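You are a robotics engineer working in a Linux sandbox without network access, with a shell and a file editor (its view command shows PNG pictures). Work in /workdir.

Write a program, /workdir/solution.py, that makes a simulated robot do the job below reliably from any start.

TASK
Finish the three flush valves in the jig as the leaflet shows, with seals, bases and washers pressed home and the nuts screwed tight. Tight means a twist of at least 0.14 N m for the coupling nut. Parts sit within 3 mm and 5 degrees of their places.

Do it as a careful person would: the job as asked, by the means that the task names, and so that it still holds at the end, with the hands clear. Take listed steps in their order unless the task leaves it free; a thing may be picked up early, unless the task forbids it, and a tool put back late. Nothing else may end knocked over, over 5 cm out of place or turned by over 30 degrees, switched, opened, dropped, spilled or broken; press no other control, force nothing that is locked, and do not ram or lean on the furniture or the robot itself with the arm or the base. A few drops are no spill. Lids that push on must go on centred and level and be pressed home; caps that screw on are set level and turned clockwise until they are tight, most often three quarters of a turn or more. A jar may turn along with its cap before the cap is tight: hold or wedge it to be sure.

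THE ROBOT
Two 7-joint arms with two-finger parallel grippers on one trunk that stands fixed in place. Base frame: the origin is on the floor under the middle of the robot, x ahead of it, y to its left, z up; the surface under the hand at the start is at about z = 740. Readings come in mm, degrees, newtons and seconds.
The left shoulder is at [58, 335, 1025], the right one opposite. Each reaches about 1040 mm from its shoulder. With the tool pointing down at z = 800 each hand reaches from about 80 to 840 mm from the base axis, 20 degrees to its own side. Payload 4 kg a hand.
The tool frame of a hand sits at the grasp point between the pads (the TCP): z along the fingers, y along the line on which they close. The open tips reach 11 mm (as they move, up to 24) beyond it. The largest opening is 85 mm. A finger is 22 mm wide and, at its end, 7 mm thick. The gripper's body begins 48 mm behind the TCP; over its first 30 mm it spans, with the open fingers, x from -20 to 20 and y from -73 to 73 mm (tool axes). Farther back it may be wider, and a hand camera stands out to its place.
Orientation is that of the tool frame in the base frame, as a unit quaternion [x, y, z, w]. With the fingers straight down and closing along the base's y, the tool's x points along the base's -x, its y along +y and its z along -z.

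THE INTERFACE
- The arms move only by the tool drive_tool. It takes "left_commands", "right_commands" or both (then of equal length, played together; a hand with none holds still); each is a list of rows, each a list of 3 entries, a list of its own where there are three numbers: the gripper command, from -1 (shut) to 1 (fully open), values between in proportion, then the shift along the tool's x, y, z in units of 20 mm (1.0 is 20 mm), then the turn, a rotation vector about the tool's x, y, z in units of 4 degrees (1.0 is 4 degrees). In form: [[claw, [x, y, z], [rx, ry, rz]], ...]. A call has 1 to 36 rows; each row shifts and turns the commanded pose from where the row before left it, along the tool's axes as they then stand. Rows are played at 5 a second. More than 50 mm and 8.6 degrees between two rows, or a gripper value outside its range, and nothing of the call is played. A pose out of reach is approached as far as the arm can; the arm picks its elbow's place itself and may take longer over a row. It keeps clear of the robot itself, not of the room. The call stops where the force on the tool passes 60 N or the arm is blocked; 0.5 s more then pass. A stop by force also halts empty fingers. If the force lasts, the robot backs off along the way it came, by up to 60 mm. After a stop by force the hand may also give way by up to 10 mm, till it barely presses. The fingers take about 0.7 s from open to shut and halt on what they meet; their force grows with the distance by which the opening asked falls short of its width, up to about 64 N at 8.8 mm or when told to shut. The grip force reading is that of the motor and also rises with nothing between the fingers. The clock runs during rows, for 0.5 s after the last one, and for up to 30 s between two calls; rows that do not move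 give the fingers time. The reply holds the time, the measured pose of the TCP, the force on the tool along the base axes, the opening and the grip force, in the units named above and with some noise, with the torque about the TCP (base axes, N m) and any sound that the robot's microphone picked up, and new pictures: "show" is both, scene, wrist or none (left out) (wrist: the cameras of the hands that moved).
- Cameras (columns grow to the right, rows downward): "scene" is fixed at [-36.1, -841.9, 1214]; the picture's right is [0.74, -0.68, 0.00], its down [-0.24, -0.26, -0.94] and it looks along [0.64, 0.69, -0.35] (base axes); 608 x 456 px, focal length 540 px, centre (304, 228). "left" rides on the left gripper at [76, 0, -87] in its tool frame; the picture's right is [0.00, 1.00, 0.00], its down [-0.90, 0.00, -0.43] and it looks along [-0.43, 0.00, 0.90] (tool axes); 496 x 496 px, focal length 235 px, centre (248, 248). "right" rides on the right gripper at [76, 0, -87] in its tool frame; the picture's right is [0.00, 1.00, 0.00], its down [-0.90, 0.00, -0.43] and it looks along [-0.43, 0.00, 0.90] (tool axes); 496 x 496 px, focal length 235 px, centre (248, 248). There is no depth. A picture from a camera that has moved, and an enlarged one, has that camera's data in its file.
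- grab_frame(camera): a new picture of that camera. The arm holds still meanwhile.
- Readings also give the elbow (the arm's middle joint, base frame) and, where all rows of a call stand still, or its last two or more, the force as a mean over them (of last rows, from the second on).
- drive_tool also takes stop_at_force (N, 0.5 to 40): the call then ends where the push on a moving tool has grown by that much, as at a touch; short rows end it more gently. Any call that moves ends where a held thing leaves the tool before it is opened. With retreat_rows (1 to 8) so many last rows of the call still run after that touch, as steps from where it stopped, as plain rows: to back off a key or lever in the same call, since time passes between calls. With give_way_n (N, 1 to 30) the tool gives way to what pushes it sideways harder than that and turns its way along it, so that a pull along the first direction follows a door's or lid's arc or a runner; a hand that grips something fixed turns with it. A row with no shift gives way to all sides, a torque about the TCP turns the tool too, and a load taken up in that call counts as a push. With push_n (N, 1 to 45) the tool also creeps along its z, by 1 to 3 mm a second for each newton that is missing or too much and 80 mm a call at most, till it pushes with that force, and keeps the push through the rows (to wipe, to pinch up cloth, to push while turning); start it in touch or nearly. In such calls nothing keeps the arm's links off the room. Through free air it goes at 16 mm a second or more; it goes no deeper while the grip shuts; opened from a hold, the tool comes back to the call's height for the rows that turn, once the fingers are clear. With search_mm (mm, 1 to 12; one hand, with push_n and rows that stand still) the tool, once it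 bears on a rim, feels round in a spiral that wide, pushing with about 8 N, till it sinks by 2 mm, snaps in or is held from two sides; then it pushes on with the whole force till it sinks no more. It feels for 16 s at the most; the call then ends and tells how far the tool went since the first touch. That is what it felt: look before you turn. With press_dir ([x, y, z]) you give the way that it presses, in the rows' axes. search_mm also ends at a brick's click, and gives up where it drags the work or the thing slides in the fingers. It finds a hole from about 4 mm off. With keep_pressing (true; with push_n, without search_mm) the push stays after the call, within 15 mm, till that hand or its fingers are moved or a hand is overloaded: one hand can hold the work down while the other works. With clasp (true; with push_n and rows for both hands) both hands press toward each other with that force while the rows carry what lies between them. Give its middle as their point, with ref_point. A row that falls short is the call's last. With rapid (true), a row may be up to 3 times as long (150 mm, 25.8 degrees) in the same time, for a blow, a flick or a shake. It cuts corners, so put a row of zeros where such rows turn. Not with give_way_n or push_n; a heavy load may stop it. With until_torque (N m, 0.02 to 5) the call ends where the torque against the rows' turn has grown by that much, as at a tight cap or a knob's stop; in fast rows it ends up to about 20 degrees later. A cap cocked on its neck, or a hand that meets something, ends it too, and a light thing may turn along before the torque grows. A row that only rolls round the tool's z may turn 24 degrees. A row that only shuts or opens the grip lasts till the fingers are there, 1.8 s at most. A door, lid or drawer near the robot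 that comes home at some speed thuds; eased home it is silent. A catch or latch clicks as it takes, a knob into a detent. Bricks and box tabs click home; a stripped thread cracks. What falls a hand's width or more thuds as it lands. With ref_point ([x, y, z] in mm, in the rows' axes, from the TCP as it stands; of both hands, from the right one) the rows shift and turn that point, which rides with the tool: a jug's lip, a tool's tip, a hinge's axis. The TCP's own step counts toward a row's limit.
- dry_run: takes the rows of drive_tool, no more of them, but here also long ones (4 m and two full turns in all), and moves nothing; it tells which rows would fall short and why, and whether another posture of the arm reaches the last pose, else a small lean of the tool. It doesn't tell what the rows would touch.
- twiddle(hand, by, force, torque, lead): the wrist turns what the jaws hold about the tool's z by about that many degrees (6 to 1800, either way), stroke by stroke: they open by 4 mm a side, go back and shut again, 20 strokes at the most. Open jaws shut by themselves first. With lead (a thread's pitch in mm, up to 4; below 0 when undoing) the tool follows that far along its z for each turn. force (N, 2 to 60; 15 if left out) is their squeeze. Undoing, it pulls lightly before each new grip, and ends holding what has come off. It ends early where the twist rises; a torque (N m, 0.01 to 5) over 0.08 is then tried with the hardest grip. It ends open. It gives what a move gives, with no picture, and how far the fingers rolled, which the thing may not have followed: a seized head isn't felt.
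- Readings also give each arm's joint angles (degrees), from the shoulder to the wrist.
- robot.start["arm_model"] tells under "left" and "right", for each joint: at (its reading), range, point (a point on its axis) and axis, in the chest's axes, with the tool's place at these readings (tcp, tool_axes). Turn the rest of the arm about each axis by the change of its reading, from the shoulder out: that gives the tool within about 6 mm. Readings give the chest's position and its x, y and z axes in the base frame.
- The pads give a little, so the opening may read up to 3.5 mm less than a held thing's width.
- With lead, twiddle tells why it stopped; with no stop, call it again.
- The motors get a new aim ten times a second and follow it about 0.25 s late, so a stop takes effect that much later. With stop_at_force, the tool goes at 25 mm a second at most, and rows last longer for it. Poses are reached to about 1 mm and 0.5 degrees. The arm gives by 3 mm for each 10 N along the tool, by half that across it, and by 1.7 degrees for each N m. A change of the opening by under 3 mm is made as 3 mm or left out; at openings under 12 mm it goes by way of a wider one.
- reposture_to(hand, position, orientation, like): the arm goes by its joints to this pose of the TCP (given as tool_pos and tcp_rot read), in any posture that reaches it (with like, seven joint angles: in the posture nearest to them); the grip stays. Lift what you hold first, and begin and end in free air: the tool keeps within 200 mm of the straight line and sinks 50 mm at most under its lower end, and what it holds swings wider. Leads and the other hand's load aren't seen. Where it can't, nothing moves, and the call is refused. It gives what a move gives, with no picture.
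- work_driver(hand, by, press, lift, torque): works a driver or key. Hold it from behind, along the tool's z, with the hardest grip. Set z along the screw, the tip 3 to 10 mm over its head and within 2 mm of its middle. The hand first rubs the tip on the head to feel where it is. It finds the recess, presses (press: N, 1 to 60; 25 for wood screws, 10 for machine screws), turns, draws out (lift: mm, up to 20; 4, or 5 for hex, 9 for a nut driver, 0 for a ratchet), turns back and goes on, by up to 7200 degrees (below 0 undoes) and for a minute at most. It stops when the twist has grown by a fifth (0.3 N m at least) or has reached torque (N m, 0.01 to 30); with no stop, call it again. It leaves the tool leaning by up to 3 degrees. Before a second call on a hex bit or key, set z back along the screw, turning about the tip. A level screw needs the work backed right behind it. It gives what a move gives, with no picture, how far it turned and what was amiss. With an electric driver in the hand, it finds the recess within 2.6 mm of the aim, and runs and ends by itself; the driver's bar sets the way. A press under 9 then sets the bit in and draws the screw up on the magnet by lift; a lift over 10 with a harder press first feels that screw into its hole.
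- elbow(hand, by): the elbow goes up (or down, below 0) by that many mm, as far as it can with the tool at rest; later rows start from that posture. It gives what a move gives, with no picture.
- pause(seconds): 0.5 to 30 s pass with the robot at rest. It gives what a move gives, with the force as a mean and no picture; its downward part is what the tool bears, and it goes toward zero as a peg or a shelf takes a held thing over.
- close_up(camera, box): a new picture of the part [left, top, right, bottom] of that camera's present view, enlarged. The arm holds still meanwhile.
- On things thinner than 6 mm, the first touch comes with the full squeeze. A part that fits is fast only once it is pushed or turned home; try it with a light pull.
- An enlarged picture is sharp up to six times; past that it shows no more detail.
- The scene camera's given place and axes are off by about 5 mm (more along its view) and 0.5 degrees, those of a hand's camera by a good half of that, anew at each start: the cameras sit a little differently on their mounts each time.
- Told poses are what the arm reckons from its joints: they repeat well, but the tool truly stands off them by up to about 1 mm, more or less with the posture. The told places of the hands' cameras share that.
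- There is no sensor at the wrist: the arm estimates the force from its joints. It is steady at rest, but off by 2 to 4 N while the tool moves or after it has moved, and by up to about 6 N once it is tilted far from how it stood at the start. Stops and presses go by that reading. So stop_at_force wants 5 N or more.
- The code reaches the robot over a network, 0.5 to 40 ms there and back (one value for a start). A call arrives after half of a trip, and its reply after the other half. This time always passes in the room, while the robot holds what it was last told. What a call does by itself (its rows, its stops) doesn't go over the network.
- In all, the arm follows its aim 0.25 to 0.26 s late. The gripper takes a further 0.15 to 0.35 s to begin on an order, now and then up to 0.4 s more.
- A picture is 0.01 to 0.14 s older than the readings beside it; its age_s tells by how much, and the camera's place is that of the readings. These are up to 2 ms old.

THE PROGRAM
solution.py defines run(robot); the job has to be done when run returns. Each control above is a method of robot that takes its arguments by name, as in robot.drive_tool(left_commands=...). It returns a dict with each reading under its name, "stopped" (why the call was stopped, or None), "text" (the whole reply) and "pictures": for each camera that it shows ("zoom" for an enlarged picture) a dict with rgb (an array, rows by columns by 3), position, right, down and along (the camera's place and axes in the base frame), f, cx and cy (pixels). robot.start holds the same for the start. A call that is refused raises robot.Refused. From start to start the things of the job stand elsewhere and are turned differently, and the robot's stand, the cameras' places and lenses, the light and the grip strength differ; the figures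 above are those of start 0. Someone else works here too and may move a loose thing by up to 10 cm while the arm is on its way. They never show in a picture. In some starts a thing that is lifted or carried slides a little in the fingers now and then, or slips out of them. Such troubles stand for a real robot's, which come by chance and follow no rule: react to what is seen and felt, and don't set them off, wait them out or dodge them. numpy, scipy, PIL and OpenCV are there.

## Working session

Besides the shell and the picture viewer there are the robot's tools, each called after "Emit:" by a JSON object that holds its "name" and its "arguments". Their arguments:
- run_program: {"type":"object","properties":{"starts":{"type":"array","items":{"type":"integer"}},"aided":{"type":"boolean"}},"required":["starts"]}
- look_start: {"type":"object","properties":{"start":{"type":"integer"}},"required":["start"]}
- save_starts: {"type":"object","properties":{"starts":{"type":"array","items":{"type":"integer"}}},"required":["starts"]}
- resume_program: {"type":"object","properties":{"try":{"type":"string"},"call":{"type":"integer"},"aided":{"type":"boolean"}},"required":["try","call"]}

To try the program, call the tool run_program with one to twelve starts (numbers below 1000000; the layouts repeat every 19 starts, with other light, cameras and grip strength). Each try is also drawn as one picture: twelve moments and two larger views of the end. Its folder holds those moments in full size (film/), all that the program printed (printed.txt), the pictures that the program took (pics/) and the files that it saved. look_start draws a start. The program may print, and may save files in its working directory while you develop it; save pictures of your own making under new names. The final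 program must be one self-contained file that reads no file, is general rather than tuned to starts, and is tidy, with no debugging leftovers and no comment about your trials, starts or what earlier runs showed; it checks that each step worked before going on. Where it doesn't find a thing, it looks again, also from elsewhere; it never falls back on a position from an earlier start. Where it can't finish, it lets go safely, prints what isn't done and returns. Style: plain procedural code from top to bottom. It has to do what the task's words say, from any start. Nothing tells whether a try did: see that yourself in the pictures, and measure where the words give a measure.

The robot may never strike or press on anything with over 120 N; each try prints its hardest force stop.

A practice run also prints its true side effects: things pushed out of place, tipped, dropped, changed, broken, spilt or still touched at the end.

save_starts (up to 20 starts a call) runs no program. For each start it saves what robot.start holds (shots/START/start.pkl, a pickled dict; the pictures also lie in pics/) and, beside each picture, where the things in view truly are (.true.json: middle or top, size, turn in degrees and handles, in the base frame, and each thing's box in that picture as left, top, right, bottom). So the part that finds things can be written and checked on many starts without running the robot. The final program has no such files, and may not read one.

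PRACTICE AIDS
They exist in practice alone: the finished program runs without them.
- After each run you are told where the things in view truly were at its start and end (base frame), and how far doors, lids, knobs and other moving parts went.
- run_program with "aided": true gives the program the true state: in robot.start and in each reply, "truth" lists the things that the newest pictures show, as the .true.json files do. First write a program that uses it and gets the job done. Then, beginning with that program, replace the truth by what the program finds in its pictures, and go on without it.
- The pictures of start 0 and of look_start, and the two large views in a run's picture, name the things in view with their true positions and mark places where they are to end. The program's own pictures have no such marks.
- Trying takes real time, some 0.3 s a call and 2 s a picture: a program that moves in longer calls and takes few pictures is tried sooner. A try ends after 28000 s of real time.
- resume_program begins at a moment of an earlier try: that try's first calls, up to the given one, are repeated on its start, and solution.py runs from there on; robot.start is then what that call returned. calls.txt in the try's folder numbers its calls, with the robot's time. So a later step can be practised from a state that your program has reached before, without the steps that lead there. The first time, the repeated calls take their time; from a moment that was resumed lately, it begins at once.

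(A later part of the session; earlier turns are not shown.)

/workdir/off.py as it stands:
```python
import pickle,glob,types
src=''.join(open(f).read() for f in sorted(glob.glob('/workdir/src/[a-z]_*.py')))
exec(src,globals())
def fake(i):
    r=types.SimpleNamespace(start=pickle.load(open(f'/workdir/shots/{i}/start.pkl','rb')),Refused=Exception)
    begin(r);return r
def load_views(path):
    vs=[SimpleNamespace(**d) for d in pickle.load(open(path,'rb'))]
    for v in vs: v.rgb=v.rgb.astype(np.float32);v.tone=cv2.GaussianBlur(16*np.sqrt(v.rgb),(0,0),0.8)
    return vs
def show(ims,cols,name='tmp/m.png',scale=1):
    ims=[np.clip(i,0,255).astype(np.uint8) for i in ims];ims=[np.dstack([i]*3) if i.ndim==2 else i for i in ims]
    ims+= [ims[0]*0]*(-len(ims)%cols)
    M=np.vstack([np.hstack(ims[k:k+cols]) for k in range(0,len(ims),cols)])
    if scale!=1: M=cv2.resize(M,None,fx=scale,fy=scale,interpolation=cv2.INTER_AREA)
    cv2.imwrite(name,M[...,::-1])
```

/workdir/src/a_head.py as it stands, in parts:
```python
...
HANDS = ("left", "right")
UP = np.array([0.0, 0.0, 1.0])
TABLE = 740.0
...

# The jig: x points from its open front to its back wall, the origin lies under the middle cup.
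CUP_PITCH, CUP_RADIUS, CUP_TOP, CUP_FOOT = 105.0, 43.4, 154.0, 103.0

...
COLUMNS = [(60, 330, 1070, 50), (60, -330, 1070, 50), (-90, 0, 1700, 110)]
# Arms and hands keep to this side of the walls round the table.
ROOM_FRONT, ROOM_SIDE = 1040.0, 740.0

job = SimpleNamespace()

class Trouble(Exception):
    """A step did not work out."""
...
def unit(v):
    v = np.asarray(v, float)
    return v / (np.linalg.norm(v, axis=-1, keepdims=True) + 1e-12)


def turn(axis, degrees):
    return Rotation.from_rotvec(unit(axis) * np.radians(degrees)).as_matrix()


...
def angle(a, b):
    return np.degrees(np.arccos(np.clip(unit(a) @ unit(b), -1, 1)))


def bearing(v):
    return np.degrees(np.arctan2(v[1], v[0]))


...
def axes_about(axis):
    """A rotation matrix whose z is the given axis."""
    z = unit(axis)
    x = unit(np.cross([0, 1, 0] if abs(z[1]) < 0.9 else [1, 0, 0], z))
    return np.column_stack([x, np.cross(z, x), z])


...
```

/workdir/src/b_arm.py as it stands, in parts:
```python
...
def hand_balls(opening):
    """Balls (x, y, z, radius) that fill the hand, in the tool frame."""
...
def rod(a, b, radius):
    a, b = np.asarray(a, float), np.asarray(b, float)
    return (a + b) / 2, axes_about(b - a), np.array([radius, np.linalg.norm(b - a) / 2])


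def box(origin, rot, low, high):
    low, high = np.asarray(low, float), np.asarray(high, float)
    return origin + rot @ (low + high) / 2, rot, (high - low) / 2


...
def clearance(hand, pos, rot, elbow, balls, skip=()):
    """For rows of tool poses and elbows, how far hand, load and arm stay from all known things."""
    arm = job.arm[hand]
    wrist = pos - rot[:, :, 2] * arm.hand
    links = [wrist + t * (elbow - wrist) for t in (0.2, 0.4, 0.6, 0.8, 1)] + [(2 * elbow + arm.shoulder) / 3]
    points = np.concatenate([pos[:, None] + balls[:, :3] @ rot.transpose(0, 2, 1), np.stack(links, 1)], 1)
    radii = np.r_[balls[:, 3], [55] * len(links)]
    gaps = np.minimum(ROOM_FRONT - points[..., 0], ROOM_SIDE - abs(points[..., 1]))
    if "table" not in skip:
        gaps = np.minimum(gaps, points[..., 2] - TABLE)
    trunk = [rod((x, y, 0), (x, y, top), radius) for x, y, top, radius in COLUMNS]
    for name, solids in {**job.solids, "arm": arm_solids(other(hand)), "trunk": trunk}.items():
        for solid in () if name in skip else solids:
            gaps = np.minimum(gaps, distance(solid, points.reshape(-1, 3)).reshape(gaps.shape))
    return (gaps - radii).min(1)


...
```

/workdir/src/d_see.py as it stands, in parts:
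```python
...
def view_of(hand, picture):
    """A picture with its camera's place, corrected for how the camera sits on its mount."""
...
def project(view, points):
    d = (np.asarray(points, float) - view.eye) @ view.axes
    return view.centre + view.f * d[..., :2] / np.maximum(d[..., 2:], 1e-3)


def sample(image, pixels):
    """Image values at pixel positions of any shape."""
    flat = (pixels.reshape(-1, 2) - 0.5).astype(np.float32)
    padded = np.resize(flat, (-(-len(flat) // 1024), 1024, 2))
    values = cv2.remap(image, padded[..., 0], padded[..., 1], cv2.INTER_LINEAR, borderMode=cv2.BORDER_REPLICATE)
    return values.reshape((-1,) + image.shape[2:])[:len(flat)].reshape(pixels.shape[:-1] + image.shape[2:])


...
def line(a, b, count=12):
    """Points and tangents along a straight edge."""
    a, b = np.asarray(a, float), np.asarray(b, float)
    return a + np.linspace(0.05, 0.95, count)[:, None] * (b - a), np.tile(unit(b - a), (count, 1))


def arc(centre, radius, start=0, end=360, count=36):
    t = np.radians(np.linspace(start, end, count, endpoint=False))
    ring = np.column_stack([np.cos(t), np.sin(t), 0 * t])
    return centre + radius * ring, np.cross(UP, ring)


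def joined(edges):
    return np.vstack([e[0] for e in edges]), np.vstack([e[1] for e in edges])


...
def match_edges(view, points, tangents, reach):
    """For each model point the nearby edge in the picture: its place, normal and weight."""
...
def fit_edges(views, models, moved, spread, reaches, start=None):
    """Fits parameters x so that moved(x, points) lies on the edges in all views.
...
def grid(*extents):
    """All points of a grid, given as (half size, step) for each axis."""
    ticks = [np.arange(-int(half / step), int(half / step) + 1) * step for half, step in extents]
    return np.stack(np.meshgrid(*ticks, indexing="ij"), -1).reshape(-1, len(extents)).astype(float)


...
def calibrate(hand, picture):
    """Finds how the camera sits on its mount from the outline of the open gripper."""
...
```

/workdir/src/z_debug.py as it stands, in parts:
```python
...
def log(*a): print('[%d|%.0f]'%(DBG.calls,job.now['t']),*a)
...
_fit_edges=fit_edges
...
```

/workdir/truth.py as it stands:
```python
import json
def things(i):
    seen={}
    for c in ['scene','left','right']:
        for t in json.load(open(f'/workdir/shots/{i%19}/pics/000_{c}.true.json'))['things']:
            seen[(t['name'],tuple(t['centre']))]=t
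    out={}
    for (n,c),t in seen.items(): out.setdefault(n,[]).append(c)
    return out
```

View /workdir/tmp/m.png

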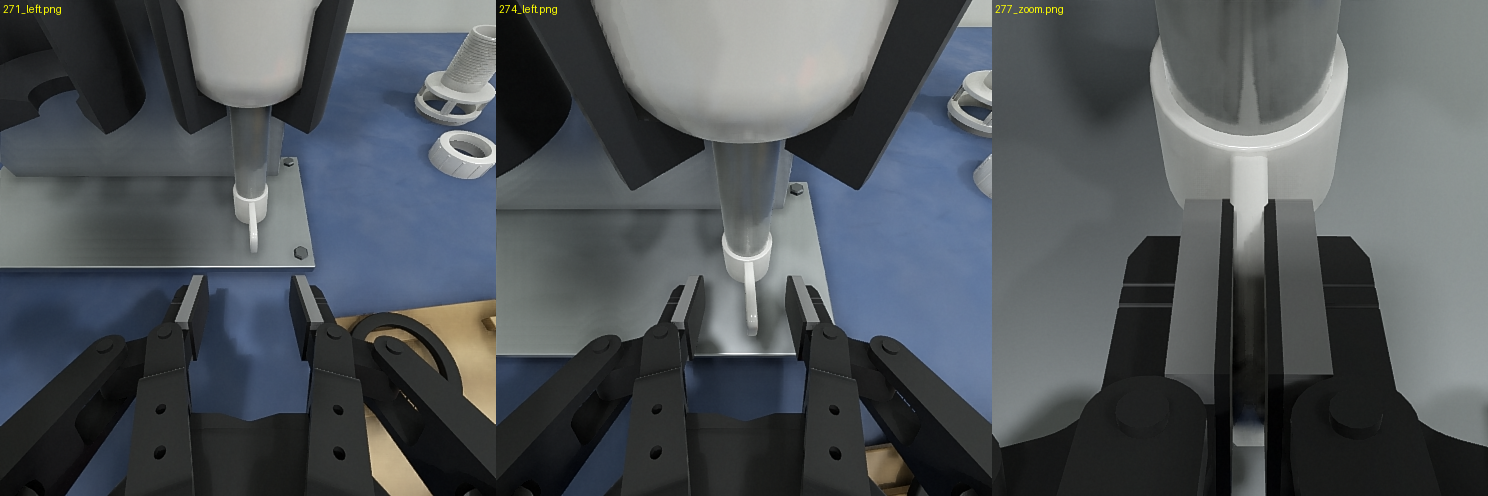

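```bash
cd /workdir && cat > t6.py <<'E'
exec(open('off.py').read())
import json
for i in range(0,38,2):
    r=fake(i);out=[]
    for h in HANDS:
        calibrate(h,r.start['pictures'][h]);v=view_of(h,r.start['pictures'][h])
        rgb=cv2.GaussianBlur(v.rgb,(0,0),.8);L=np.log(rgb+8)
        ch=L[...,2]-L[...,0];br=rgb.mean(2)
        top=np.zeros(br.shape,bool);top[:280]=1
        blue=top&(ch>np.percentile(ch[top],50))
        t=np.median(rgb[blue],0)
        wh=top&(br>np.percentile(br[top],97))
        g=np.median(rgb[430:490,200:300].reshape(-1,3),0)
        out.append('T%s c%.2f W%s c%.2f G%s'%(t.astype(int),np.median(ch[blue]),np.median(rgb[wh],0).astype(int),np.median(ch[wh]),g.astype(int)))
    print(i,*out,sep=' | ')
E
python3 t6.py
```

```text
0 | T[ 70  90 125] c0.53 W[190 198 203] c0.06 G[17 19 20] | T[ 75  96 126] c0.54 W[171 158 133] c-0.29 G[23 26 29]
2 | T[ 78  91 116] c0.40 W[200 200 197] c-0.01 G[18 18 18] | T[ 69  81 102] c0.37 W[164 145 113] c-0.37 G[23 23 21]
4 | T[ 78  92 105] c0.34 W[208 212 205] c-0.02 G[20 20 18] | T[ 89  97 117] c0.26 W[217 185 167] c-0.14 G[25 22 19]
6 | T[ 92 117 156] c0.50 W[215 228 234] c0.08 G[31 34 35] | T[109 135 180] c0.46 W[242 237 243] c0.02 G[41 44 46]
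8 | T[ 90 108 136] c0.39 W[204 207 202] c-0.02 G[22 23 21] | T[ 97 107 133] c0.29 W[219 181 135] c-0.46 G[26 24 22]
10 | T[ 80  94 117] c0.35 W[204 202 192] c-0.06 G[15 15 14] | T[ 88 104 135] c0.39 W[218 210 207] c-0.02 G[21 21 21]
12 | T[ 75  94 130] c0.50 W[190 190 194] c0.04 G[22 24 25] | T[ 81  94 124] c0.38 W[197 169 162] c-0.08 G[26 25 25]
14 | T[ 72  89 119] c0.46 W[197 201 201] c0.02 G[22 23 23] | T[ 83  99 128] c0.39 W[196 189 185] c-0.03 G[27 27 25]
16 | T[ 79  94 116] c0.35 W[205 207 198] c-0.04 G[20 20 18] | T[ 81  99 117] c0.36 W[185 167 120] c-0.42 G[19 20 18]
18 | T[ 74  86 108] c0.36 W[191 187 178] c-0.07 G[24 23 21] | T[ 79  95 123] c0.40 W[188 166 127] c-0.39 G[24 25 23]
20 | T[ 80  93 116] c0.37 W[205 204 195] c-0.05 G[24 24 22] | T[ 78  94 122] c0.41 W[188 169 155] c-0.04 G[27 28 26]
22 | T[62 76 98] c0.41 W[164 167 161] c-0.02 G[15 16 14] | T[ 76  89 114] c0.39 W[182 160 125] c-0.38 G[28 27 26]
24 | T[ 62  80 108] c0.50 W[174 183 183] c0.04 G[17 19 19] | T[ 77  97 128] c0.46 W[176 168 162] c0.02 G[23 25 24]
26 | T[ 83  97 123] c0.36 W[193 191 187] c-0.03 G[18 17 16] | T[ 93 107 132] c0.33 W[194 170 129] c-0.42 G[24 24 22]
28 | T[ 78  91 109] c0.30 W[204 200 186] c-0.09 G[25 24 20] | T[119 134 158] c0.26 W[254 231 171] c-0.38 G[37 35 29]
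30 | T[ 83  99 125] c0.37 W[210 211 205] c-0.03 G[26 25 23] | T[ 90 104 129] c0.32 W[185 165 150] c-0.06 G[28 27 24]
32 | T[ 71  91 121] c0.50 W[191 203 205] c0.07 G[21 23 23] | T[ 85 100 124] c0.37 W[203 189 186] c-0.03 G[28 28 27]
34 | T[ 73  88 117] c0.45 W[188 191 193] c0.02 G[30 31 32] | T[ 90 110 143] c0.49 W[205 202 208] c0.05 G[37 39 41]
36 | T[ 79  88 109] c0.31 W[197 186 175] c-0.11 G[24 22 20] | T[ 76  88 112] c0.34 W[181 157 140] c-0.09 G[24 23 21]
```

```bash
cd /workdir && cat > t7.py <<'E'
exec(open('off.py').read())
vs=load_views('runs/025_start1/views.pkl')
def tri(obs):
    A=np.zeros((3,3));b=np.zeros(3)
    for k,u,v in obs:
        w=vs[k];d=unit(w.axes@np.r_[(np.array([u,v])-w.centre)/w.f,1]);M=np.eye(3)-np.outer(d,d);A+=M;b+=M@w.eye
    return np.linalg.solve(A,b)
print('foot right',tri([(2,407,88),(4,213,211),(0,247,313),(5,273,29),(7,137,189)]))
print('foot left',tri([(2,179,105),(5,30,49),(0,425,305)]))
print('top right',tri([(4,110,25),(4,110,25),(1,470,470)]))
ims=[]
for k,c in ((4,(40,10)),(7,(0,0)),(0,(230,250)),(5,(240,90)),(8,(0,60))):
    ims.append(cv2.resize(vs[k].rgb[c[1]:c[1]+246,c[0]:c[0]+256],None,fx=2,fy=2,interpolation=cv2.INTER_CUBIC))
show(ims,3)
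# plane: right side edge seen in views 4 and 7 and 0
def plane(k,a,b):
    w=vs[k];d=[w.axes@np.r_[(np.array(p)-w.centre)/w.f,1] for p in (a,b)];return unit(np.cross(*d))
n=[plane(4,(110,25),(213,211)),plane(7,(137,189),(65,0)),plane(0,(247,313),(250,420))]
d=np.linalg.svd(n)[2][-1];print(d*100,angle(d*np.sign(d[2]),UP))
E
python3 t7.py
```

```text
foot right [744.3 162.1 745.5]
foot left [715.  581.5 746.4]
top right [910.1 180.6 981.7]
[50.   3.  86.5] 30.063625301631475
```

View /workdir/tmp/m.png

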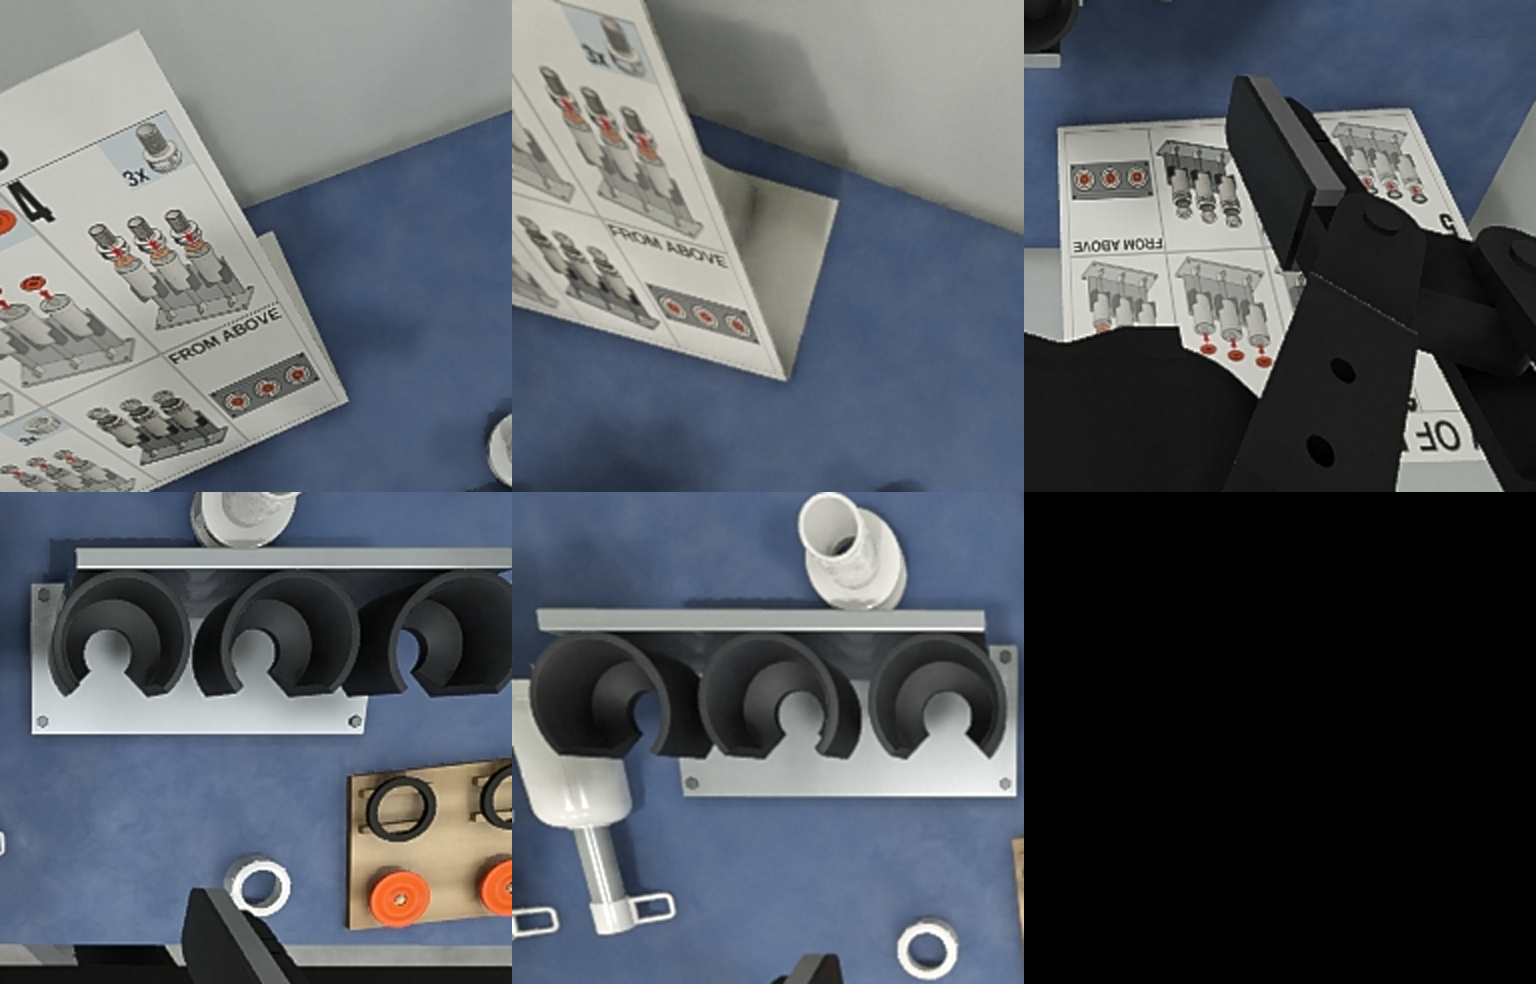

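```bash
cd /workdir && cat > src/e_find.py <<'E'


# ---------------------------------------------------------------- finding things

def table_colour(view):
    """The blue and the brightness that the table has for this camera."""
    rgb = cv2.blur(view.rgb, (5, 5))[:280].reshape(-1, 3)
    blue = np.log((rgb[:, 2] + 8) / (rgb[:, 0] + 8))
    table = blue > np.percentile(blue, 90) - 0.2
    return np.median(blue[table]), np.median(rgb[table].mean(1))


def colour_map(view, colour):
    """How surely each pixel has the colour, from 0 to 1."""
    red, green, blue = np.log(cv2.GaussianBlur(view.rgb, (0, 0), 0.7) + 8).transpose(2, 0, 1)
    table_blue, table_light = job.table_colour[view.hand]
    blueness, light = (blue - red - table_blue) / 0.43 + 1, view.rgb.mean(2) / table_light
    ramps = {"table": [4 * blueness - 1.8, 5 * light - 1.5], "orange": [4 * (red - green) - 1.8],
             "white": [2.2 - 3.5 * abs(blueness), 2.5 * light - 2], "black": [4 - 5 * light, 2.5 - 2.5 * blueness]}
    return np.clip(ramps[colour], 0, 1).prod(0).astype(np.float32)


def corners(solid):
    middle, rot, half = solid
    if len(half) == 3:
        return middle + ((grid((1, 1), (1, 1), (1, 1)) * half) @ rot.T)
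    return middle + np.vstack([arc([0, 0, z], half[0], count=16)[0] for z in (-half[1], half[1])]) @ rot.T


def open_map(view, names):
    """Where neither the hand nor any of the named things blocks the view: 1 there and 0 elsewhere."""
    free = np.zeros(view.rgb.shape[:2], np.float32)
    free[2:-2, 2:-2] = 1
    pos, rot = view.tool
    for ball in hand_balls(view.opening):
        middle = pos + rot @ ball[:3]
        ring = arc(np.zeros(3), ball[3] + 3, count=12)[0] @ axes_about(middle - view.eye).T
        if ball[2] > -90:
            cv2.fillConvexPoly(free, np.clip(project(view, middle + ring), -9000, 9000).astype(np.int32), 0)
    for solid in [solid for name in names for solid in job.solids.get(name, ())]:
        points = corners(solid)
        points = points[(points - view.eye) @ view.axes[:, 2] > 20]
        if len(points) > 2:
            cv2.fillConvexPoly(free, cv2.convexHull(project(view, points).astype(np.int32)), 0)
    return free


def search(views, sign, places, rots, blocked, count, apart):
    """The best places for a thing that has a colour at some points and another at others.

    Returns up to count of (score, place, rotation), no two of them nearer than apart."""
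    colour, inside, outside = sign
    maps = [np.dstack([free * colour_map(view, colour), free]) for view in views for free in [open_map(view, blocked)]]

    def share(points, doubt):
        sums = sum(sample(image, np.clip(project(view, points), -9, 9000)).mean(1) for view, image in zip(views, maps))
        return sums[:, 0] / (sums[:, 1] + doubt)

    found = []
    for rot in rots:
        rough = share(places[:, None] + inside[::len(inside) // 7] @ rot.T, 0.2)
        likely = places[np.argsort(-rough)[:max(400, len(places) // 8)]]
        scores = share(likely[:, None] + inside @ rot.T, 0.15) - 0.8 * share(likely[:, None] + outside @ rot.T, 0.01)
        found += [(scores[i], likely[i], rot) for i in np.argsort(-scores)[:200]]
    chosen = []
    for one in sorted(found, key=lambda one: -one[0]):
        if len(chosen) < count and all(np.linalg.norm(one[1] - place) > apart for _, place, _ in chosen):
            chosen.append(one)
    return chosen


def table_places(step, height):
    low, high = job.table
    return grid(*[((high[i] - low[i]) / 2, step) for i in (0, 1)], (0, 1)) + np.r_[(low + high) / 2, TABLE + height]


def find_table(views):
    """The table's extent, and the walls that stand along its far and left edges."""
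    places = grid((600, 10), (1000, 10), (0, 1)) + [750, 0, TABLE]
    seen = np.max([sample(open_map(v, ()) * colour_map(v, "table"), np.clip(project(v, places), -9, 9000)) for v in views], 0)
    blue = places[seen > 0.6]
    if len(blue) < 3000:
        raise Trouble("the table is not in sight")
    spans = [[value for value, count in zip(*np.unique(blue[:, i], return_counts=True)) if count > 22] for i in (0, 1)]
    job.table = np.array([min(span) for span in spans]) - 5, np.array([max(span) for span in spans]) + 5
    far, left = job.table[1]
    job.solids["walls"] = [box(np.zeros(3), np.eye(3), (far, -2000, 0), (3000, 2000, 3000)),
                           box(np.zeros(3), np.eye(3), (-1000, left, 0), (3000, 2000, 3000))]


def fit_flat(views, edges, place, rot, reaches):
    """Refines the place and the turn of something that stands on the table, given its edges."""
    def moved(x, points):
        return place + np.r_[x[:2], 0] + points @ (turn(UP, x[2]) @ rot).T

    models = []
    for view in views:
        points = moved(np.zeros(3), edges[0])
        seen = sample(open_map(view, ()), np.clip(project(view, points), -9, 9000)) > 0.9
        models.append((edges[0][seen], edges[1][seen]))
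    views, models = zip(*[pair for pair in zip(views, models) if len(pair[1][0]) > 10])
    x, share = fit_edges(views, models, moved, np.array([15, 15, 5.0]), reaches)
    return place + np.r_[x[:2], 0], turn(UP, x[2]) @ rot, share


def find_jig(views):
    middles = [np.array([0, k * CUP_PITCH, 0]) for k in (-1, 0, 1)]
    inside = np.vstack([arc(m + [0, 0, z], r, -115, 130, 8)[0] for m in middles for r, z in ((40, CUP_TOP), (34, 125))])
    outside = np.vstack([line((x, -130, z), (x, 130, z), 16)[0] for x, z in ((50, CUP_TOP), (-55, 10), (-60, CUP_TOP), (70, CUP_TOP))])
    (score, place, rot), = search(views, ("black", inside, outside), table_places(8, 0),
                                  [turn(UP, yaw) for yaw in (0, -6, 6, -12, 12)], (), 1, 0)
    edges = [arc(m + [0, 0, CUP_TOP], r, -130, 135, 26) for m in middles for r in (CUP_RADIUS, CUP_BORE)]
    edges += [line((x, -135, CUP_TOP), (x, 135, CUP_TOP), 24) for x in (44, 56)] + [line((-60, -158, 8), (-60, 158, 8), 24)]
    place, rot, share = fit_flat(views, joined(edges), place, rot, (6, 4, 3, 2, 1.5))
    if score < 0.3 or share < 0.4:
        raise Trouble("the jig is not in sight")
    job.jig, job.cups = rot, [place + rot @ m for m in middles]
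    job.solids["jig"] = [box(place, rot, (-60, -158, 0), (75, 158, 13)), box(place, rot, (44, -135, 0), (56, 135, CUP_TOP))]
    job.solids["cups"] = [rod(cup + CUP_FOOT * UP, cup + CUP_TOP * UP, CUP_RADIUS) for cup in job.cups]
    return score, share


def find_leaflet(views):
    """The leaflet stands on a foot and leans back by 30 degrees."""
    sheet = turn([0, 1, 0], 30)
    inside = np.vstack([line((0, -200, z), (0, 200, z), 12)[0] for z in (10, 50, 140, 270)]) @ sheet.T
    outside = np.vstack([line((0, -210, -15), (0, 210, -15), 24)[0]] + [line((0, y, 0), (0, y, 150), 8)[0] for y in (-225, 225)])
    (score, place, rot), = search(views, ("white", inside, outside @ sheet.T), table_places(12, 5),
                                  [turn(UP, yaw) for yaw in range(-30, 31, 5)], ("jig", "cups"), 1, 0)
    points, tangents = joined([line((0, -210, 0), (0, 210, 0), 40)] + [line((0, y, 0), (0, y, 297), 24) for y in (-210, 210)])
    place, rot, share = fit_flat(views, (points @ sheet.T, tangents @ sheet.T), place, rot, (8, 6, 4, 2))
    if score < 0.25 or share < 0.3:
        raise Trouble("the leaflet is not in sight")
    job.solids["leaflet"] = [box(place, rot @ sheet, (-2, -213, 0), (30, 213, 302)), box(place, rot, (0, -213, -5), (185, 213, 10))]
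    return score, share, place, bearing(rot[:, 0])


def sign_of(kind):
    colour, *sides = LOOKS[kind]
    return [colour] + [np.vstack([arc([0, 0, h], r, 7 * h, 7 * h + 360, 11)[0] for r, h in rings]) for rings in sides]


def candidates(views, kind, places, count, blocked):
    """Where parts of a kind seem to lie, best first, as (score, centre, axis)."""
    rots = [turn(UP, yaw) @ turn([0, 1, 0], 86.5) for yaw in range(0, 360, 8)] if kind == "valve" else [np.eye(3)]
    return [(score, place, rot[:, 2]) for score, place, rot in search(views, sign_of(kind), places, rots, blocked, count, 50)]
E
python3 - <<'E'
s=open('src/a_head.py').read()
s=s.replace('''CUP_PITCH, CUP_RADIUS, CUP_TOP, CUP_FOOT = 105.0, 43.4, 154.0, 103.0''','''CUP_PITCH, CUP_RADIUS, CUP_BORE, CUP_TOP, CUP_FOOT = 105.0, 43.4, 37.0, 154.0, 103.0''')
s=s.replace('''# Arms and hands keep to this side of the walls round the table.
ROOM_FRONT, ROOM_SIDE = 1040.0, 740.0

''','')
s=s.replace('''# The jig: x points''','''# Each part's colour, rings (radius, height) that have this colour, and rings round it that have not.
LOOKS = {
    "valve": ("white", [(27, -45), (29, -15), (29, 15), (33, 52), (10, -145)],
              [(48, -35), (48, 20), (30, -80), (30, -110), (25, 85)]),
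    "seal": ("orange", [(14, 2), (24, 2)], [(35, 2)]),
    "base": ("white", [(21, 81), (19, 64), (19, 48), (33, 31), (34, 10)], [(47, 2), (47, 30), (33, 83)]),
    "washer": ("black", [(27, 4), (28.5, 5)], [(16, 3), (38, 3)]),
    "nut": ("white", [(24.5, 19), (26, 10)], [(35, 1), (35, 19), (9, 10)]),
}

# How high over the table each part's zero lies where it is laid out.
LAID_OUT = {"valve": 35.5, "seal": 19.0, "base": 0.0, "washer": 16.0, "nut": 0.0}

# The jig: x points''')
open('src/a_head.py','w').write(s)
s=open('src/b_arm.py').read()
s=s.replace('''    gaps = np.minimum(ROOM_FRONT - points[..., 0], ROOM_SIDE - abs(points[..., 1]))
    if "table" not in skip:
        gaps = np.minimum(gaps, points[..., 2] - TABLE)
''','''    gaps = np.full(points.shape[:2], 1000.0) if "table" in skip else points[..., 2] - TABLE
''')
open('src/b_arm.py','w').write(s)
E
cat > t8.py <<'E'
exec(open('off.py').read());import time,sys
from truth import things
NAME=dict(valve='unsealed flush valve',seal='orange seal',base='valve base',washer='rubber washer',nut='coupling nut')
sel=eval(sys.argv[1])
for i in range(6):
    fake(i);vs=load_views(f'runs/025_start{i}/views.pkl');T=things(i)
    job.table_colour={v.hand:table_colour(v) for v in vs[:2]};vs=[vs[k] for k in sel]
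    t=time.time();find_table(vs);print('==',i,job.table,find_jig(vs),job.cups[1],'%.2f'%bearing(job.jig[:,0]),find_leaflet(vs),'%.1f'%(time.time()-t))
    for kind in NAME:
        t=time.time();c=candidates(vs,kind,table_places(8 if kind=='valve' else 4,LAID_OUT[kind]),5,('jig','cups','leaflet'))
        print(kind,['%.2f/%.0f'%(s,min(np.linalg.norm(p[:2]-q[:2]) for q in np.array(T[NAME[kind]]))) for s,p,a in c],'%.1f'%(time.time()-t))
E
python3 t8.py "[0,1,2,3,4,7]"
```

```text
== 0 (array([ 375., -625.]), array([1125.,  775.])) (np.float32(0.7692818), 0.8643031784841075) [650.7  79.1 740. ] -0.04 (np.float32(0.75828546), 0.9080459770114943, array([1115.1, -285. ,  745. ]), np.float64(0.12283174643243082)) 1.8
valve ['0.80/283', '0.77/167', '0.70/8', '0.69/166', '0.68/345'] 5.4
seal ['0.96/2', '0.94/1', '0.93/1'] 0.4
base ['0.70/1', '0.67/3', '0.65/3', '0.44/395', '0.44/493'] 0.6
washer ['0.82/1', '0.81/2', '0.78/1', '0.31/1048', '0.28/400'] 0.4
nut ['0.84/1', '0.79/1', '0.77/1', '0.40/158', '0.38/581'] 0.5
== 1 (array([ 225., -675.]), array([975., 725.])) (np.float32(0.73890173), 0.8773006134969326) [500.1  29.8 740. ] -0.02 (np.float32(0.79617935), 0.952, array([727.9, 370.8, 745. ]), np.float64(4.243865704704479)) 1.8
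valve ['0.78/166', '0.73/178', '0.71/511', '0.69/1032', '0.68/992'] 5.5
seal ['0.91/1', '0.91/1', '0.90/0'] 0.4
base ['0.70/2', '0.68/2', '0.67/2', '0.49/503', '0.46/389'] 0.6
washer ['0.86/2', '0.86/1', '0.82/3', '0.37/843', '0.35/262'] 0.4
nut ['0.85/3', '0.80/3', '0.79/3', '0.34/351', '0.33/91'] 0.5
== 2 (array([ 315., -675.]), array([1075.,  725.])) (np.float32(0.65711474), 0.9230769230769231) [600.5  29.8 740. ] 0.09 (np.float32(0.7764036), 0.845679012345679, array([1066.1,  -83. ,  745. ]), np.float64(0.1497384618926552)) 1.8
valve ['0.75/169', '0.73/947', '0.68/991', '0.68/935', '0.68/248'] 5.5
seal ['0.96/2', '0.95/3', '0.91/4'] 0.4
base ['0.70/3', '0.69/2', '0.66/2', '0.46/528', '0.43/672'] 0.6
washer ['0.89/1', '0.88/2', '0.88/1', '0.32/298', '0.30/904'] 0.4
nut ['0.84/2', '0.84/3', '0.82/4', '0.39/160', '0.38/211'] 0.4
== 3 (array([ 225., -675.]), array([965., 725.])) (np.float32(0.70982015), 0.8783422459893048) [499.5  29.6 740. ] -0.04 (np.float32(0.6982969), 0.9098360655737705, array([663.6, 439.6, 745. ]), np.float64(-7.028006845949638)) 1.7
valve ['0.81/263', '0.80/344', '0.80/189', '0.76/166', '0.70/425'] 5.5
seal ['0.96/1', '0.95/4', '0.94/2'] 0.4
base ['0.67/1', '0.67/1', '0.65/2', '0.46/563', '0.45/475'] 0.5
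washer ['0.88/1', '0.85/2', '0.84/2', '0.55/213', '0.41/543'] 0.4
nut ['0.83/2', '0.81/3', '0.81/3', '0.48/555', '0.36/124'] 0.4
== 4 (array([ 315., -625.]), array([1065.,  775.])) (np.float32(0.62192124), 0.7727272727272727) [599.9  77.3 740. ] -0.05 (np.float32(0.8037264), 0.9312169312169312, array([790.7, 402.9, 745. ]), np.float64(8.357815326188648)) 1.8
valve ['0.84/329', '0.79/166', '0.71/6', '0.70/979', '0.69/4'] 5.6
seal ['0.95/2', '0.94/2', '0.91/2'] 0.4
base ['0.69/4', '0.68/4', '0.67/1', '0.48/383', '0.48/433'] 0.5
washer ['0.86/2', '0.84/2', '0.80/2', '0.36/312', '0.34/272'] 0.4
nut ['0.82/2', '0.82/1', '0.74/2', '0.36/161', '0.35/198'] 0.4
== 5 (array([ 225., -675.]), array([975., 725.])) (np.float32(0.6958396), 0.8916776750330251) [500.9  29.6 740. ] 0.09 (np.float32(0.7238324), 0.7885714285714286, array([ 968. , -239.4,  745. ]), np.float64(0.025912208783061774)) 1.8
valve ['0.87/266', '0.82/213', '0.81/320', '0.79/167', '0.69/163'] 6.2
seal ['0.95/4', '0.93/4', '0.93/5'] 0.4
base ['0.71/1', '0.66/4', '0.64/1', '0.51/541', '0.50/568'] 0.5
washer ['0.92/4', '0.90/4', '0.86/1', '0.34/498', '0.32/446'] 0.4
nut ['0.83/2', '0.83/1', '0.82/3', '0.37/328', '0.36/478'] 0.4
```

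```bash
cd /workdir && cat > t9.py <<'E'
exec(open('off.py').read());import time,sys
np.set_printoptions(precision=2)
middles = [np.array([0, k * CUP_PITCH, 0]) for k in (-1, 0, 1)]
def edges(d):
    e = [arc(m*d[7]/105 + [0, 0, d[2]], r, -130, 135, 26) for m in middles for r in (d[0], d[1])]
    e += [line((x, -135, d[8]), (x, 135, d[8]), 24) for x in (d[3], d[4])] + [line((d[5], -158, d[6]), (d[5], 158, d[6]), 24)]
    e += [line((-60,y,d[6]),(20,y,d[6]),12) for y in (-d[9],d[9])]
    return joined(e)
d0=np.array([43.4,37,154,44,56,-60,8,105,154,158.])
NOM=[(650,80),(500,30),(600,30),(500,30),(600,80),(500,30)]
for i in range(6):
    fake(i);vs=load_views(f'runs/025_start{i}/views.pkl')
    place=np.r_[NOM[i],740.]
    print(i,[ (v.hand[0],(fit_flat([v],edges(d0),place,np.eye(3),(6,4,3,2,1.5))[0]-place)[:2]) for v in [vs[k] for k in (0,1,4,5,7,8)]])
    use=[vs[k] for k in (0,1,5,8)]
    P,Tn=edges(d0);J=np.stack([edges(d0+np.eye(10)[k])[0]-P for k in range(10)],-1)
    def moved(x,p):
        idx=np.argmin(((p[:,None]-P)**2).sum(2),1);return place+np.r_[x[:2],0]+p+J[idx]@x[2:]
    models=[]
    for v in use:
        seen=sample(open_map(v,()),np.clip(project(v,place+P),-9,9000))>.9;models.append((P[seen],Tn[seen]*.01))
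    x,s=_fit_edges(use,models,lambda x,p:moved(x,p),np.full(12,3.),(3,2,1.5)) if 0 else (None,0)
    # simple fit with fixed matches
    x=np.zeros(12);idxs=[sample(open_map(v,()),np.clip(project(v,place+P),-9,9000))>.9 for v in use]
    f=lambda x,m:place+np.r_[x[:2],0]+P[m]+J[m]@x[2:]
    for reach in (3,2,1.5,1.5):
        M=[match_edges(v,f(x,m),Tn[m],reach) for v,m in zip(use,idxs)]
        x=least_squares(lambda y:np.r_[np.concatenate([((project(v,f(y,m))-a)*n).sum(1)*w for v,m,(a,n,w) in zip(use,idxs,M)]),y*.3],x,loss='cauchy',f_scale=.5).x
    print('   ',x[:2],d0+x[2:])
E
python3 t9.py
```

```text
0 [('l', array([ 3.41, -0.44])), ('r', array([-1.29, -1.49])), ('l', array([1.5 , 0.45])), ('l', array([ 1.73, -0.12])), ('r', array([-0.61, -1.48])), ('r', array([-0.63, -1.23]))]
    [ 2.49 -0.37] [ 43.56  38.5  153.19  43.18  56.55 -63.02   7.35 105.44 153.87 158.27]
1 [('l', array([0.94, 0.45])), ('r', array([-0.9 , -2.32])), ('l', array([-0.72,  0.7 ])), ('l', array([-0.5 ,  0.28])), ('r', array([-0.22, -0.49])), ('r', array([-0.97, -1.91]))]
    [ 0.28 -0.69] [ 43.56  38.22 151.82  42.48  54.12 -59.85   6.99 105.47 154.99 158.16]
2 [('l', array([0.73, 0.27])), ('r', array([ 2.57, -0.37])), ('l', array([0.02, 0.03])), ('l', array([-0.58,  0.52])), ('r', array([ 0.11, -1.27])), ('r', array([-1.03, -1.15]))]
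    [ 0.8  -0.11] [ 43.48  38.34 152.55  39.03  50.67 -60.56   8.41 105.56 159.16 158.27]
3 [('l', array([ 1.7 , -0.04])), ('r', array([-1.27, -1.67])), ('l', array([-0.68,  0.17])), ('l', array([-0.44,  0.57])), ('r', array([-0.79, -0.98])), ('r', array([-1.62, -1.34]))]
    [-0.12 -0.29] [ 43.57  38.15 152.35  41.06  53.18 -60.76   7.48 105.34 158.57 158.42]
4 [('l', array([-1.8 ,  1.37])), ('r', array([ 0.2 , -3.21])), ('l', array([0.09, 0.31])), ('l', array([0.49, 0.94])), ('r', array([-0.17, -2.49])), ('r', array([-1.02, -2.32]))]
    [ 1.85 -0.2 ] [ 43.82  38.38 151.31  44.29  58.2  -61.1    5.76 105.88 148.71 159.13]
5 [('l', array([0.13, 0.51])), ('r', array([ 3.03, -0.69])), ('l', array([0.18, 0.69])), ('l', array([-0.2 ,  0.48])), ('r', array([ 1.8 , -0.01])), ('r', array([ 1.25, -0.32]))]
    [0.94 0.2 ] [ 43.42  38.23 153.14  40.05  52.26 -60.11   8.5  105.38 162.29 158.11]
```

```bash
cd /workdir && python3 - <<'E'
s=open('src/a_head.py').read()
s=s.replace('105.0, 43.4, 37.0, 154.0','105.0, 43.4, 38.2, 154.0')
open('src/a_head.py','w').write(s)
s=open('src/e_find.py').read()
s=s.replace('''    free = np.zeros(view.rgb.shape[:2], np.float32)
    free[2:-2, 2:-2] = 1
''','''    free = np.zeros(view.rgb.shape[:2], np.float32)
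    free[2:-2, 2:-2] = 1
    if "walls" in names:
        pixels = np.dstack(np.meshgrid(*[np.arange(n) + 0.5 for n in free.shape[::-1]]))
        rays = np.dstack([(pixels - view.centre) / view.f, free * 0 + 1]) @ view.axes.T
        ground = view.eye[:2] + rays[..., :2] * (TABLE - view.eye[2]) / np.minimum(rays[..., 2:], -1e-3)
        free *= ((ground > job.table[0] - 25) & (ground < job.table[1])).all(2)
''')
s=s.replace('''for name in names for solid in job.solids.get(name, ())]''','''for name in names if name != "walls" for solid in job.solids.get(name, ())]''')
s=s.replace('''    def share(points, doubt):
        sums = sum(sample(image, np.clip(project(view, points), -9, 9000)).mean(1) for view, image in zip(views, maps))
        return sums[:, 0] / (sums[:, 1] + doubt)
''','''    def share(points, unseen):
        sums = sum(sample(image, np.clip(project(view, points), -9, 9000)) for view, image in zip(views, maps))
        return ((sums[..., 0] + 0.05 * unseen) / (sums[..., 1] + 0.05)).mean(1)
''')
s=s.replace('''@ rot.T, 0.2)''','''@ rot.T, 0.3)''').replace('''inside @ rot.T, 0.15) - 0.8 * share(likely[:, None] + outside @ rot.T, 0.01)''','''inside @ rot.T, 0.3) - 0.8 * share(likely[:, None] + outside @ rot.T, 0.4)''')
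s=s.replace('''[turn(UP, yaw) for yaw in range(-30, 31, 5)], ("jig", "cups"), 1, 0)''','''[turn(UP, yaw) for yaw in range(-30, 31, 5)], ("walls", "jig", "cups"), 1, 0)''')
s=s.replace('''for yaw in (0, -6, 6, -12, 12)], (), 1, 0)''','''for yaw in (0, -6, 6, -12, 12)], ("walls",), 1, 0)''')
s=s.replace('''    edges += [line((x, -135, CUP_TOP), (x, 135, CUP_TOP), 24) for x in (44, 56)] + [line((-60, -158, 8), (-60, 158, 8), 24)]
''','''    edges += [line((-60.5, -158, 7.5), (-60.5, 158, 7.5), 24)]
''')
i=s.index('def sign_of')
s=s[:i]+'''def candidates(views, kind, places, count, blocked, tip=0):
    """Where parts of a kind seem to lie, tipped over by so much: (score, centre, axis), best first."""
    colour, *sides = LOOKS[kind]
    rot = turn([0, 1, 0], tip)
    inside, outside = (np.vstack([arc([0, 0, h], r, 7 * h, 7 * h + 360, 11)[0] for r, h in rings]) @ rot.T for rings in sides)
    if tip % 180:
        outside = np.array([(h * rot[0, 2] + x, side * r, h * rot[2, 2]) for r, h in sides[1] for side in (-1, 1) for x in (-6, 6)])
    turns = [turn(UP, yaw) for yaw in range(0, 360 if tip % 180 else 1, 9)]
    found = search(views, (colour, inside, outside), places, turns, ("walls", "jig", "cups", "leaflet", *blocked), count, 50)
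    return [(score, place, spin @ rot[:, 2]) for score, place, spin in found]
'''
open('src/e_find.py','w').write(s)
s=open('t8.py').read()
s=s.replace("5,('jig','cups','leaflet'))","5,(),86.5*(kind=='valve'))")
open('t8.py','w').write(s)
E
python3 t8.py "[0,1,2,3,4,7]"
```

```text
== 0 (array([ 375., -625.]), array([1125.,  775.])) (np.float32(0.7890697), 0.883480825958702) [651.3  79.9 740. ] -0.26 (np.float32(0.54827327), 0.9326923076923077, array([813.2, 447.5, 745. ]), np.float64(-3.2982035660876172)) 2.2
valve ['0.94/4', '0.93/4', '0.87/2', '0.65/756', '0.57/413'] 4.1
seal ['0.98/2', '0.97/1', '0.97/1'] 0.6
base ['0.74/1', '0.69/3', '0.68/3', '0.46/520', '0.46/622'] 0.6
washer ['0.86/1', '0.83/2', '0.80/1', '0.25/53', '0.23/54'] 0.4
nut ['0.86/1', '0.85/1', '0.79/1', '0.42/203', '0.40/162'] 0.5
== 1 (array([ 225., -675.]), array([975., 725.])) (np.float32(0.7727638), 0.8828967642526965) [500.7  30.3 740. ] -0.02 (np.float32(0.68542343), 0.952, array([727.9, 370.8, 745. ]), np.float64(4.243865704704479)) 1.6
valve ['0.97/4', '0.96/4', '0.86/2', '0.63/645', '0.61/499'] 2.9
seal ['0.95/1', '0.95/1', '0.94/0'] 0.4
base ['0.73/2', '0.71/2', '0.70/2', '0.54/503', '0.51/416'] 0.5
washer ['0.90/2', '0.88/1', '0.88/3', '0.22/51', '0.21/720'] 0.5
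nut ['0.90/3', '0.83/3', '0.81/1', '0.37/308', '0.36/156'] 0.5
== 2 (array([ 315., -675.]), array([1075.,  725.])) (np.float32(0.66069156), 0.9264069264069265) [600.8  29.8 740. ] 0.08 (np.float32(0.6772999), 0.9128440366972477, array([682.2, 480.5, 745. ]), np.float64(-0.2488238453726928)) 1.6
valve ['0.92/4', '0.90/7', '0.86/3', '0.55/466', '0.55/730'] 3.1
seal ['0.98/2', '0.97/3', '0.96/4'] 0.4
base ['0.72/3', '0.72/2', '0.69/4', '0.52/672', '0.50/528'] 0.5
washer ['0.92/2', '0.90/1', '0.90/1', '0.30/53', '0.24/54'] 0.4
nut ['0.87/4', '0.87/2', '0.86/3', '0.43/160', '0.38/300'] 0.5
== 3 (array([ 225., -675.]), array([965., 725.])) (np.float32(0.74900085), 0.892436974789916) [499.7  29.7 740. ] -0.01 (np.float32(0.696865), 0.9098360655737705, array([663.6, 439.6, 745. ]), np.float64(-7.028006845949638)) 2.0
valve ['0.94/4', '0.93/7', '0.86/6', '0.66/659', '0.65/490'] 3.6
seal ['0.98/1', '0.98/4', '0.98/2'] 0.4
base ['0.70/1', '0.69/1', '0.69/2', '0.51/563', '0.50/475'] 0.5
washer ['0.91/1', '0.88/2', '0.86/2', '0.23/263', '0.23/472'] 0.5
nut ['0.85/2', '0.84/3', '0.83/3', '0.39/124', '0.37/101'] 0.5
== 4 (array([ 315., -625.]), array([1065.,  775.])) (np.float32(0.62187105), 0.7627118644067796) [600.5  77.6 740. ] -0.19 (np.float32(0.6464478), 0.9312169312169312, array([790.7, 402.9, 745. ]), np.float64(8.357815326188648)) 1.6
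valve ['0.96/3', '0.94/4', '0.87/5', '0.57/506', '0.54/815'] 3.1
seal ['0.98/2', '0.97/2', '0.96/2'] 0.4
base ['0.73/4', '0.72/3', '0.70/4', '0.50/433', '0.50/341'] 0.5
washer ['0.88/2', '0.86/2', '0.84/2', '0.21/55', '0.20/210'] 0.4
nut ['0.84/2', '0.84/1', '0.76/2', '0.39/205', '0.39/161'] 0.5
== 5 (array([ 225., -675.]), array([975., 725.])) (np.float32(0.7313554), 0.9116666666666666) [501.   30.2 740. ] 0.20 (np.float32(0.6237216), 0.677570093457944, array([689. , 453.1, 745. ]), np.float64(-7.88324699117027)) 1.6
valve ['0.95/4', '0.94/4', '0.89/2', '0.62/679', '0.59/819'] 3.1
seal ['0.97/4', '0.97/4', '0.97/5'] 0.4
base ['0.73/1', '0.70/1', '0.69/4', '0.60/541', '0.60/564'] 0.5
washer ['0.97/4', '0.95/4', '0.88/1', '0.22/226', '0.22/394'] 0.5
nut ['0.86/2', '0.84/1', '0.84/3', '0.43/478', '0.40/230'] 0.4
```

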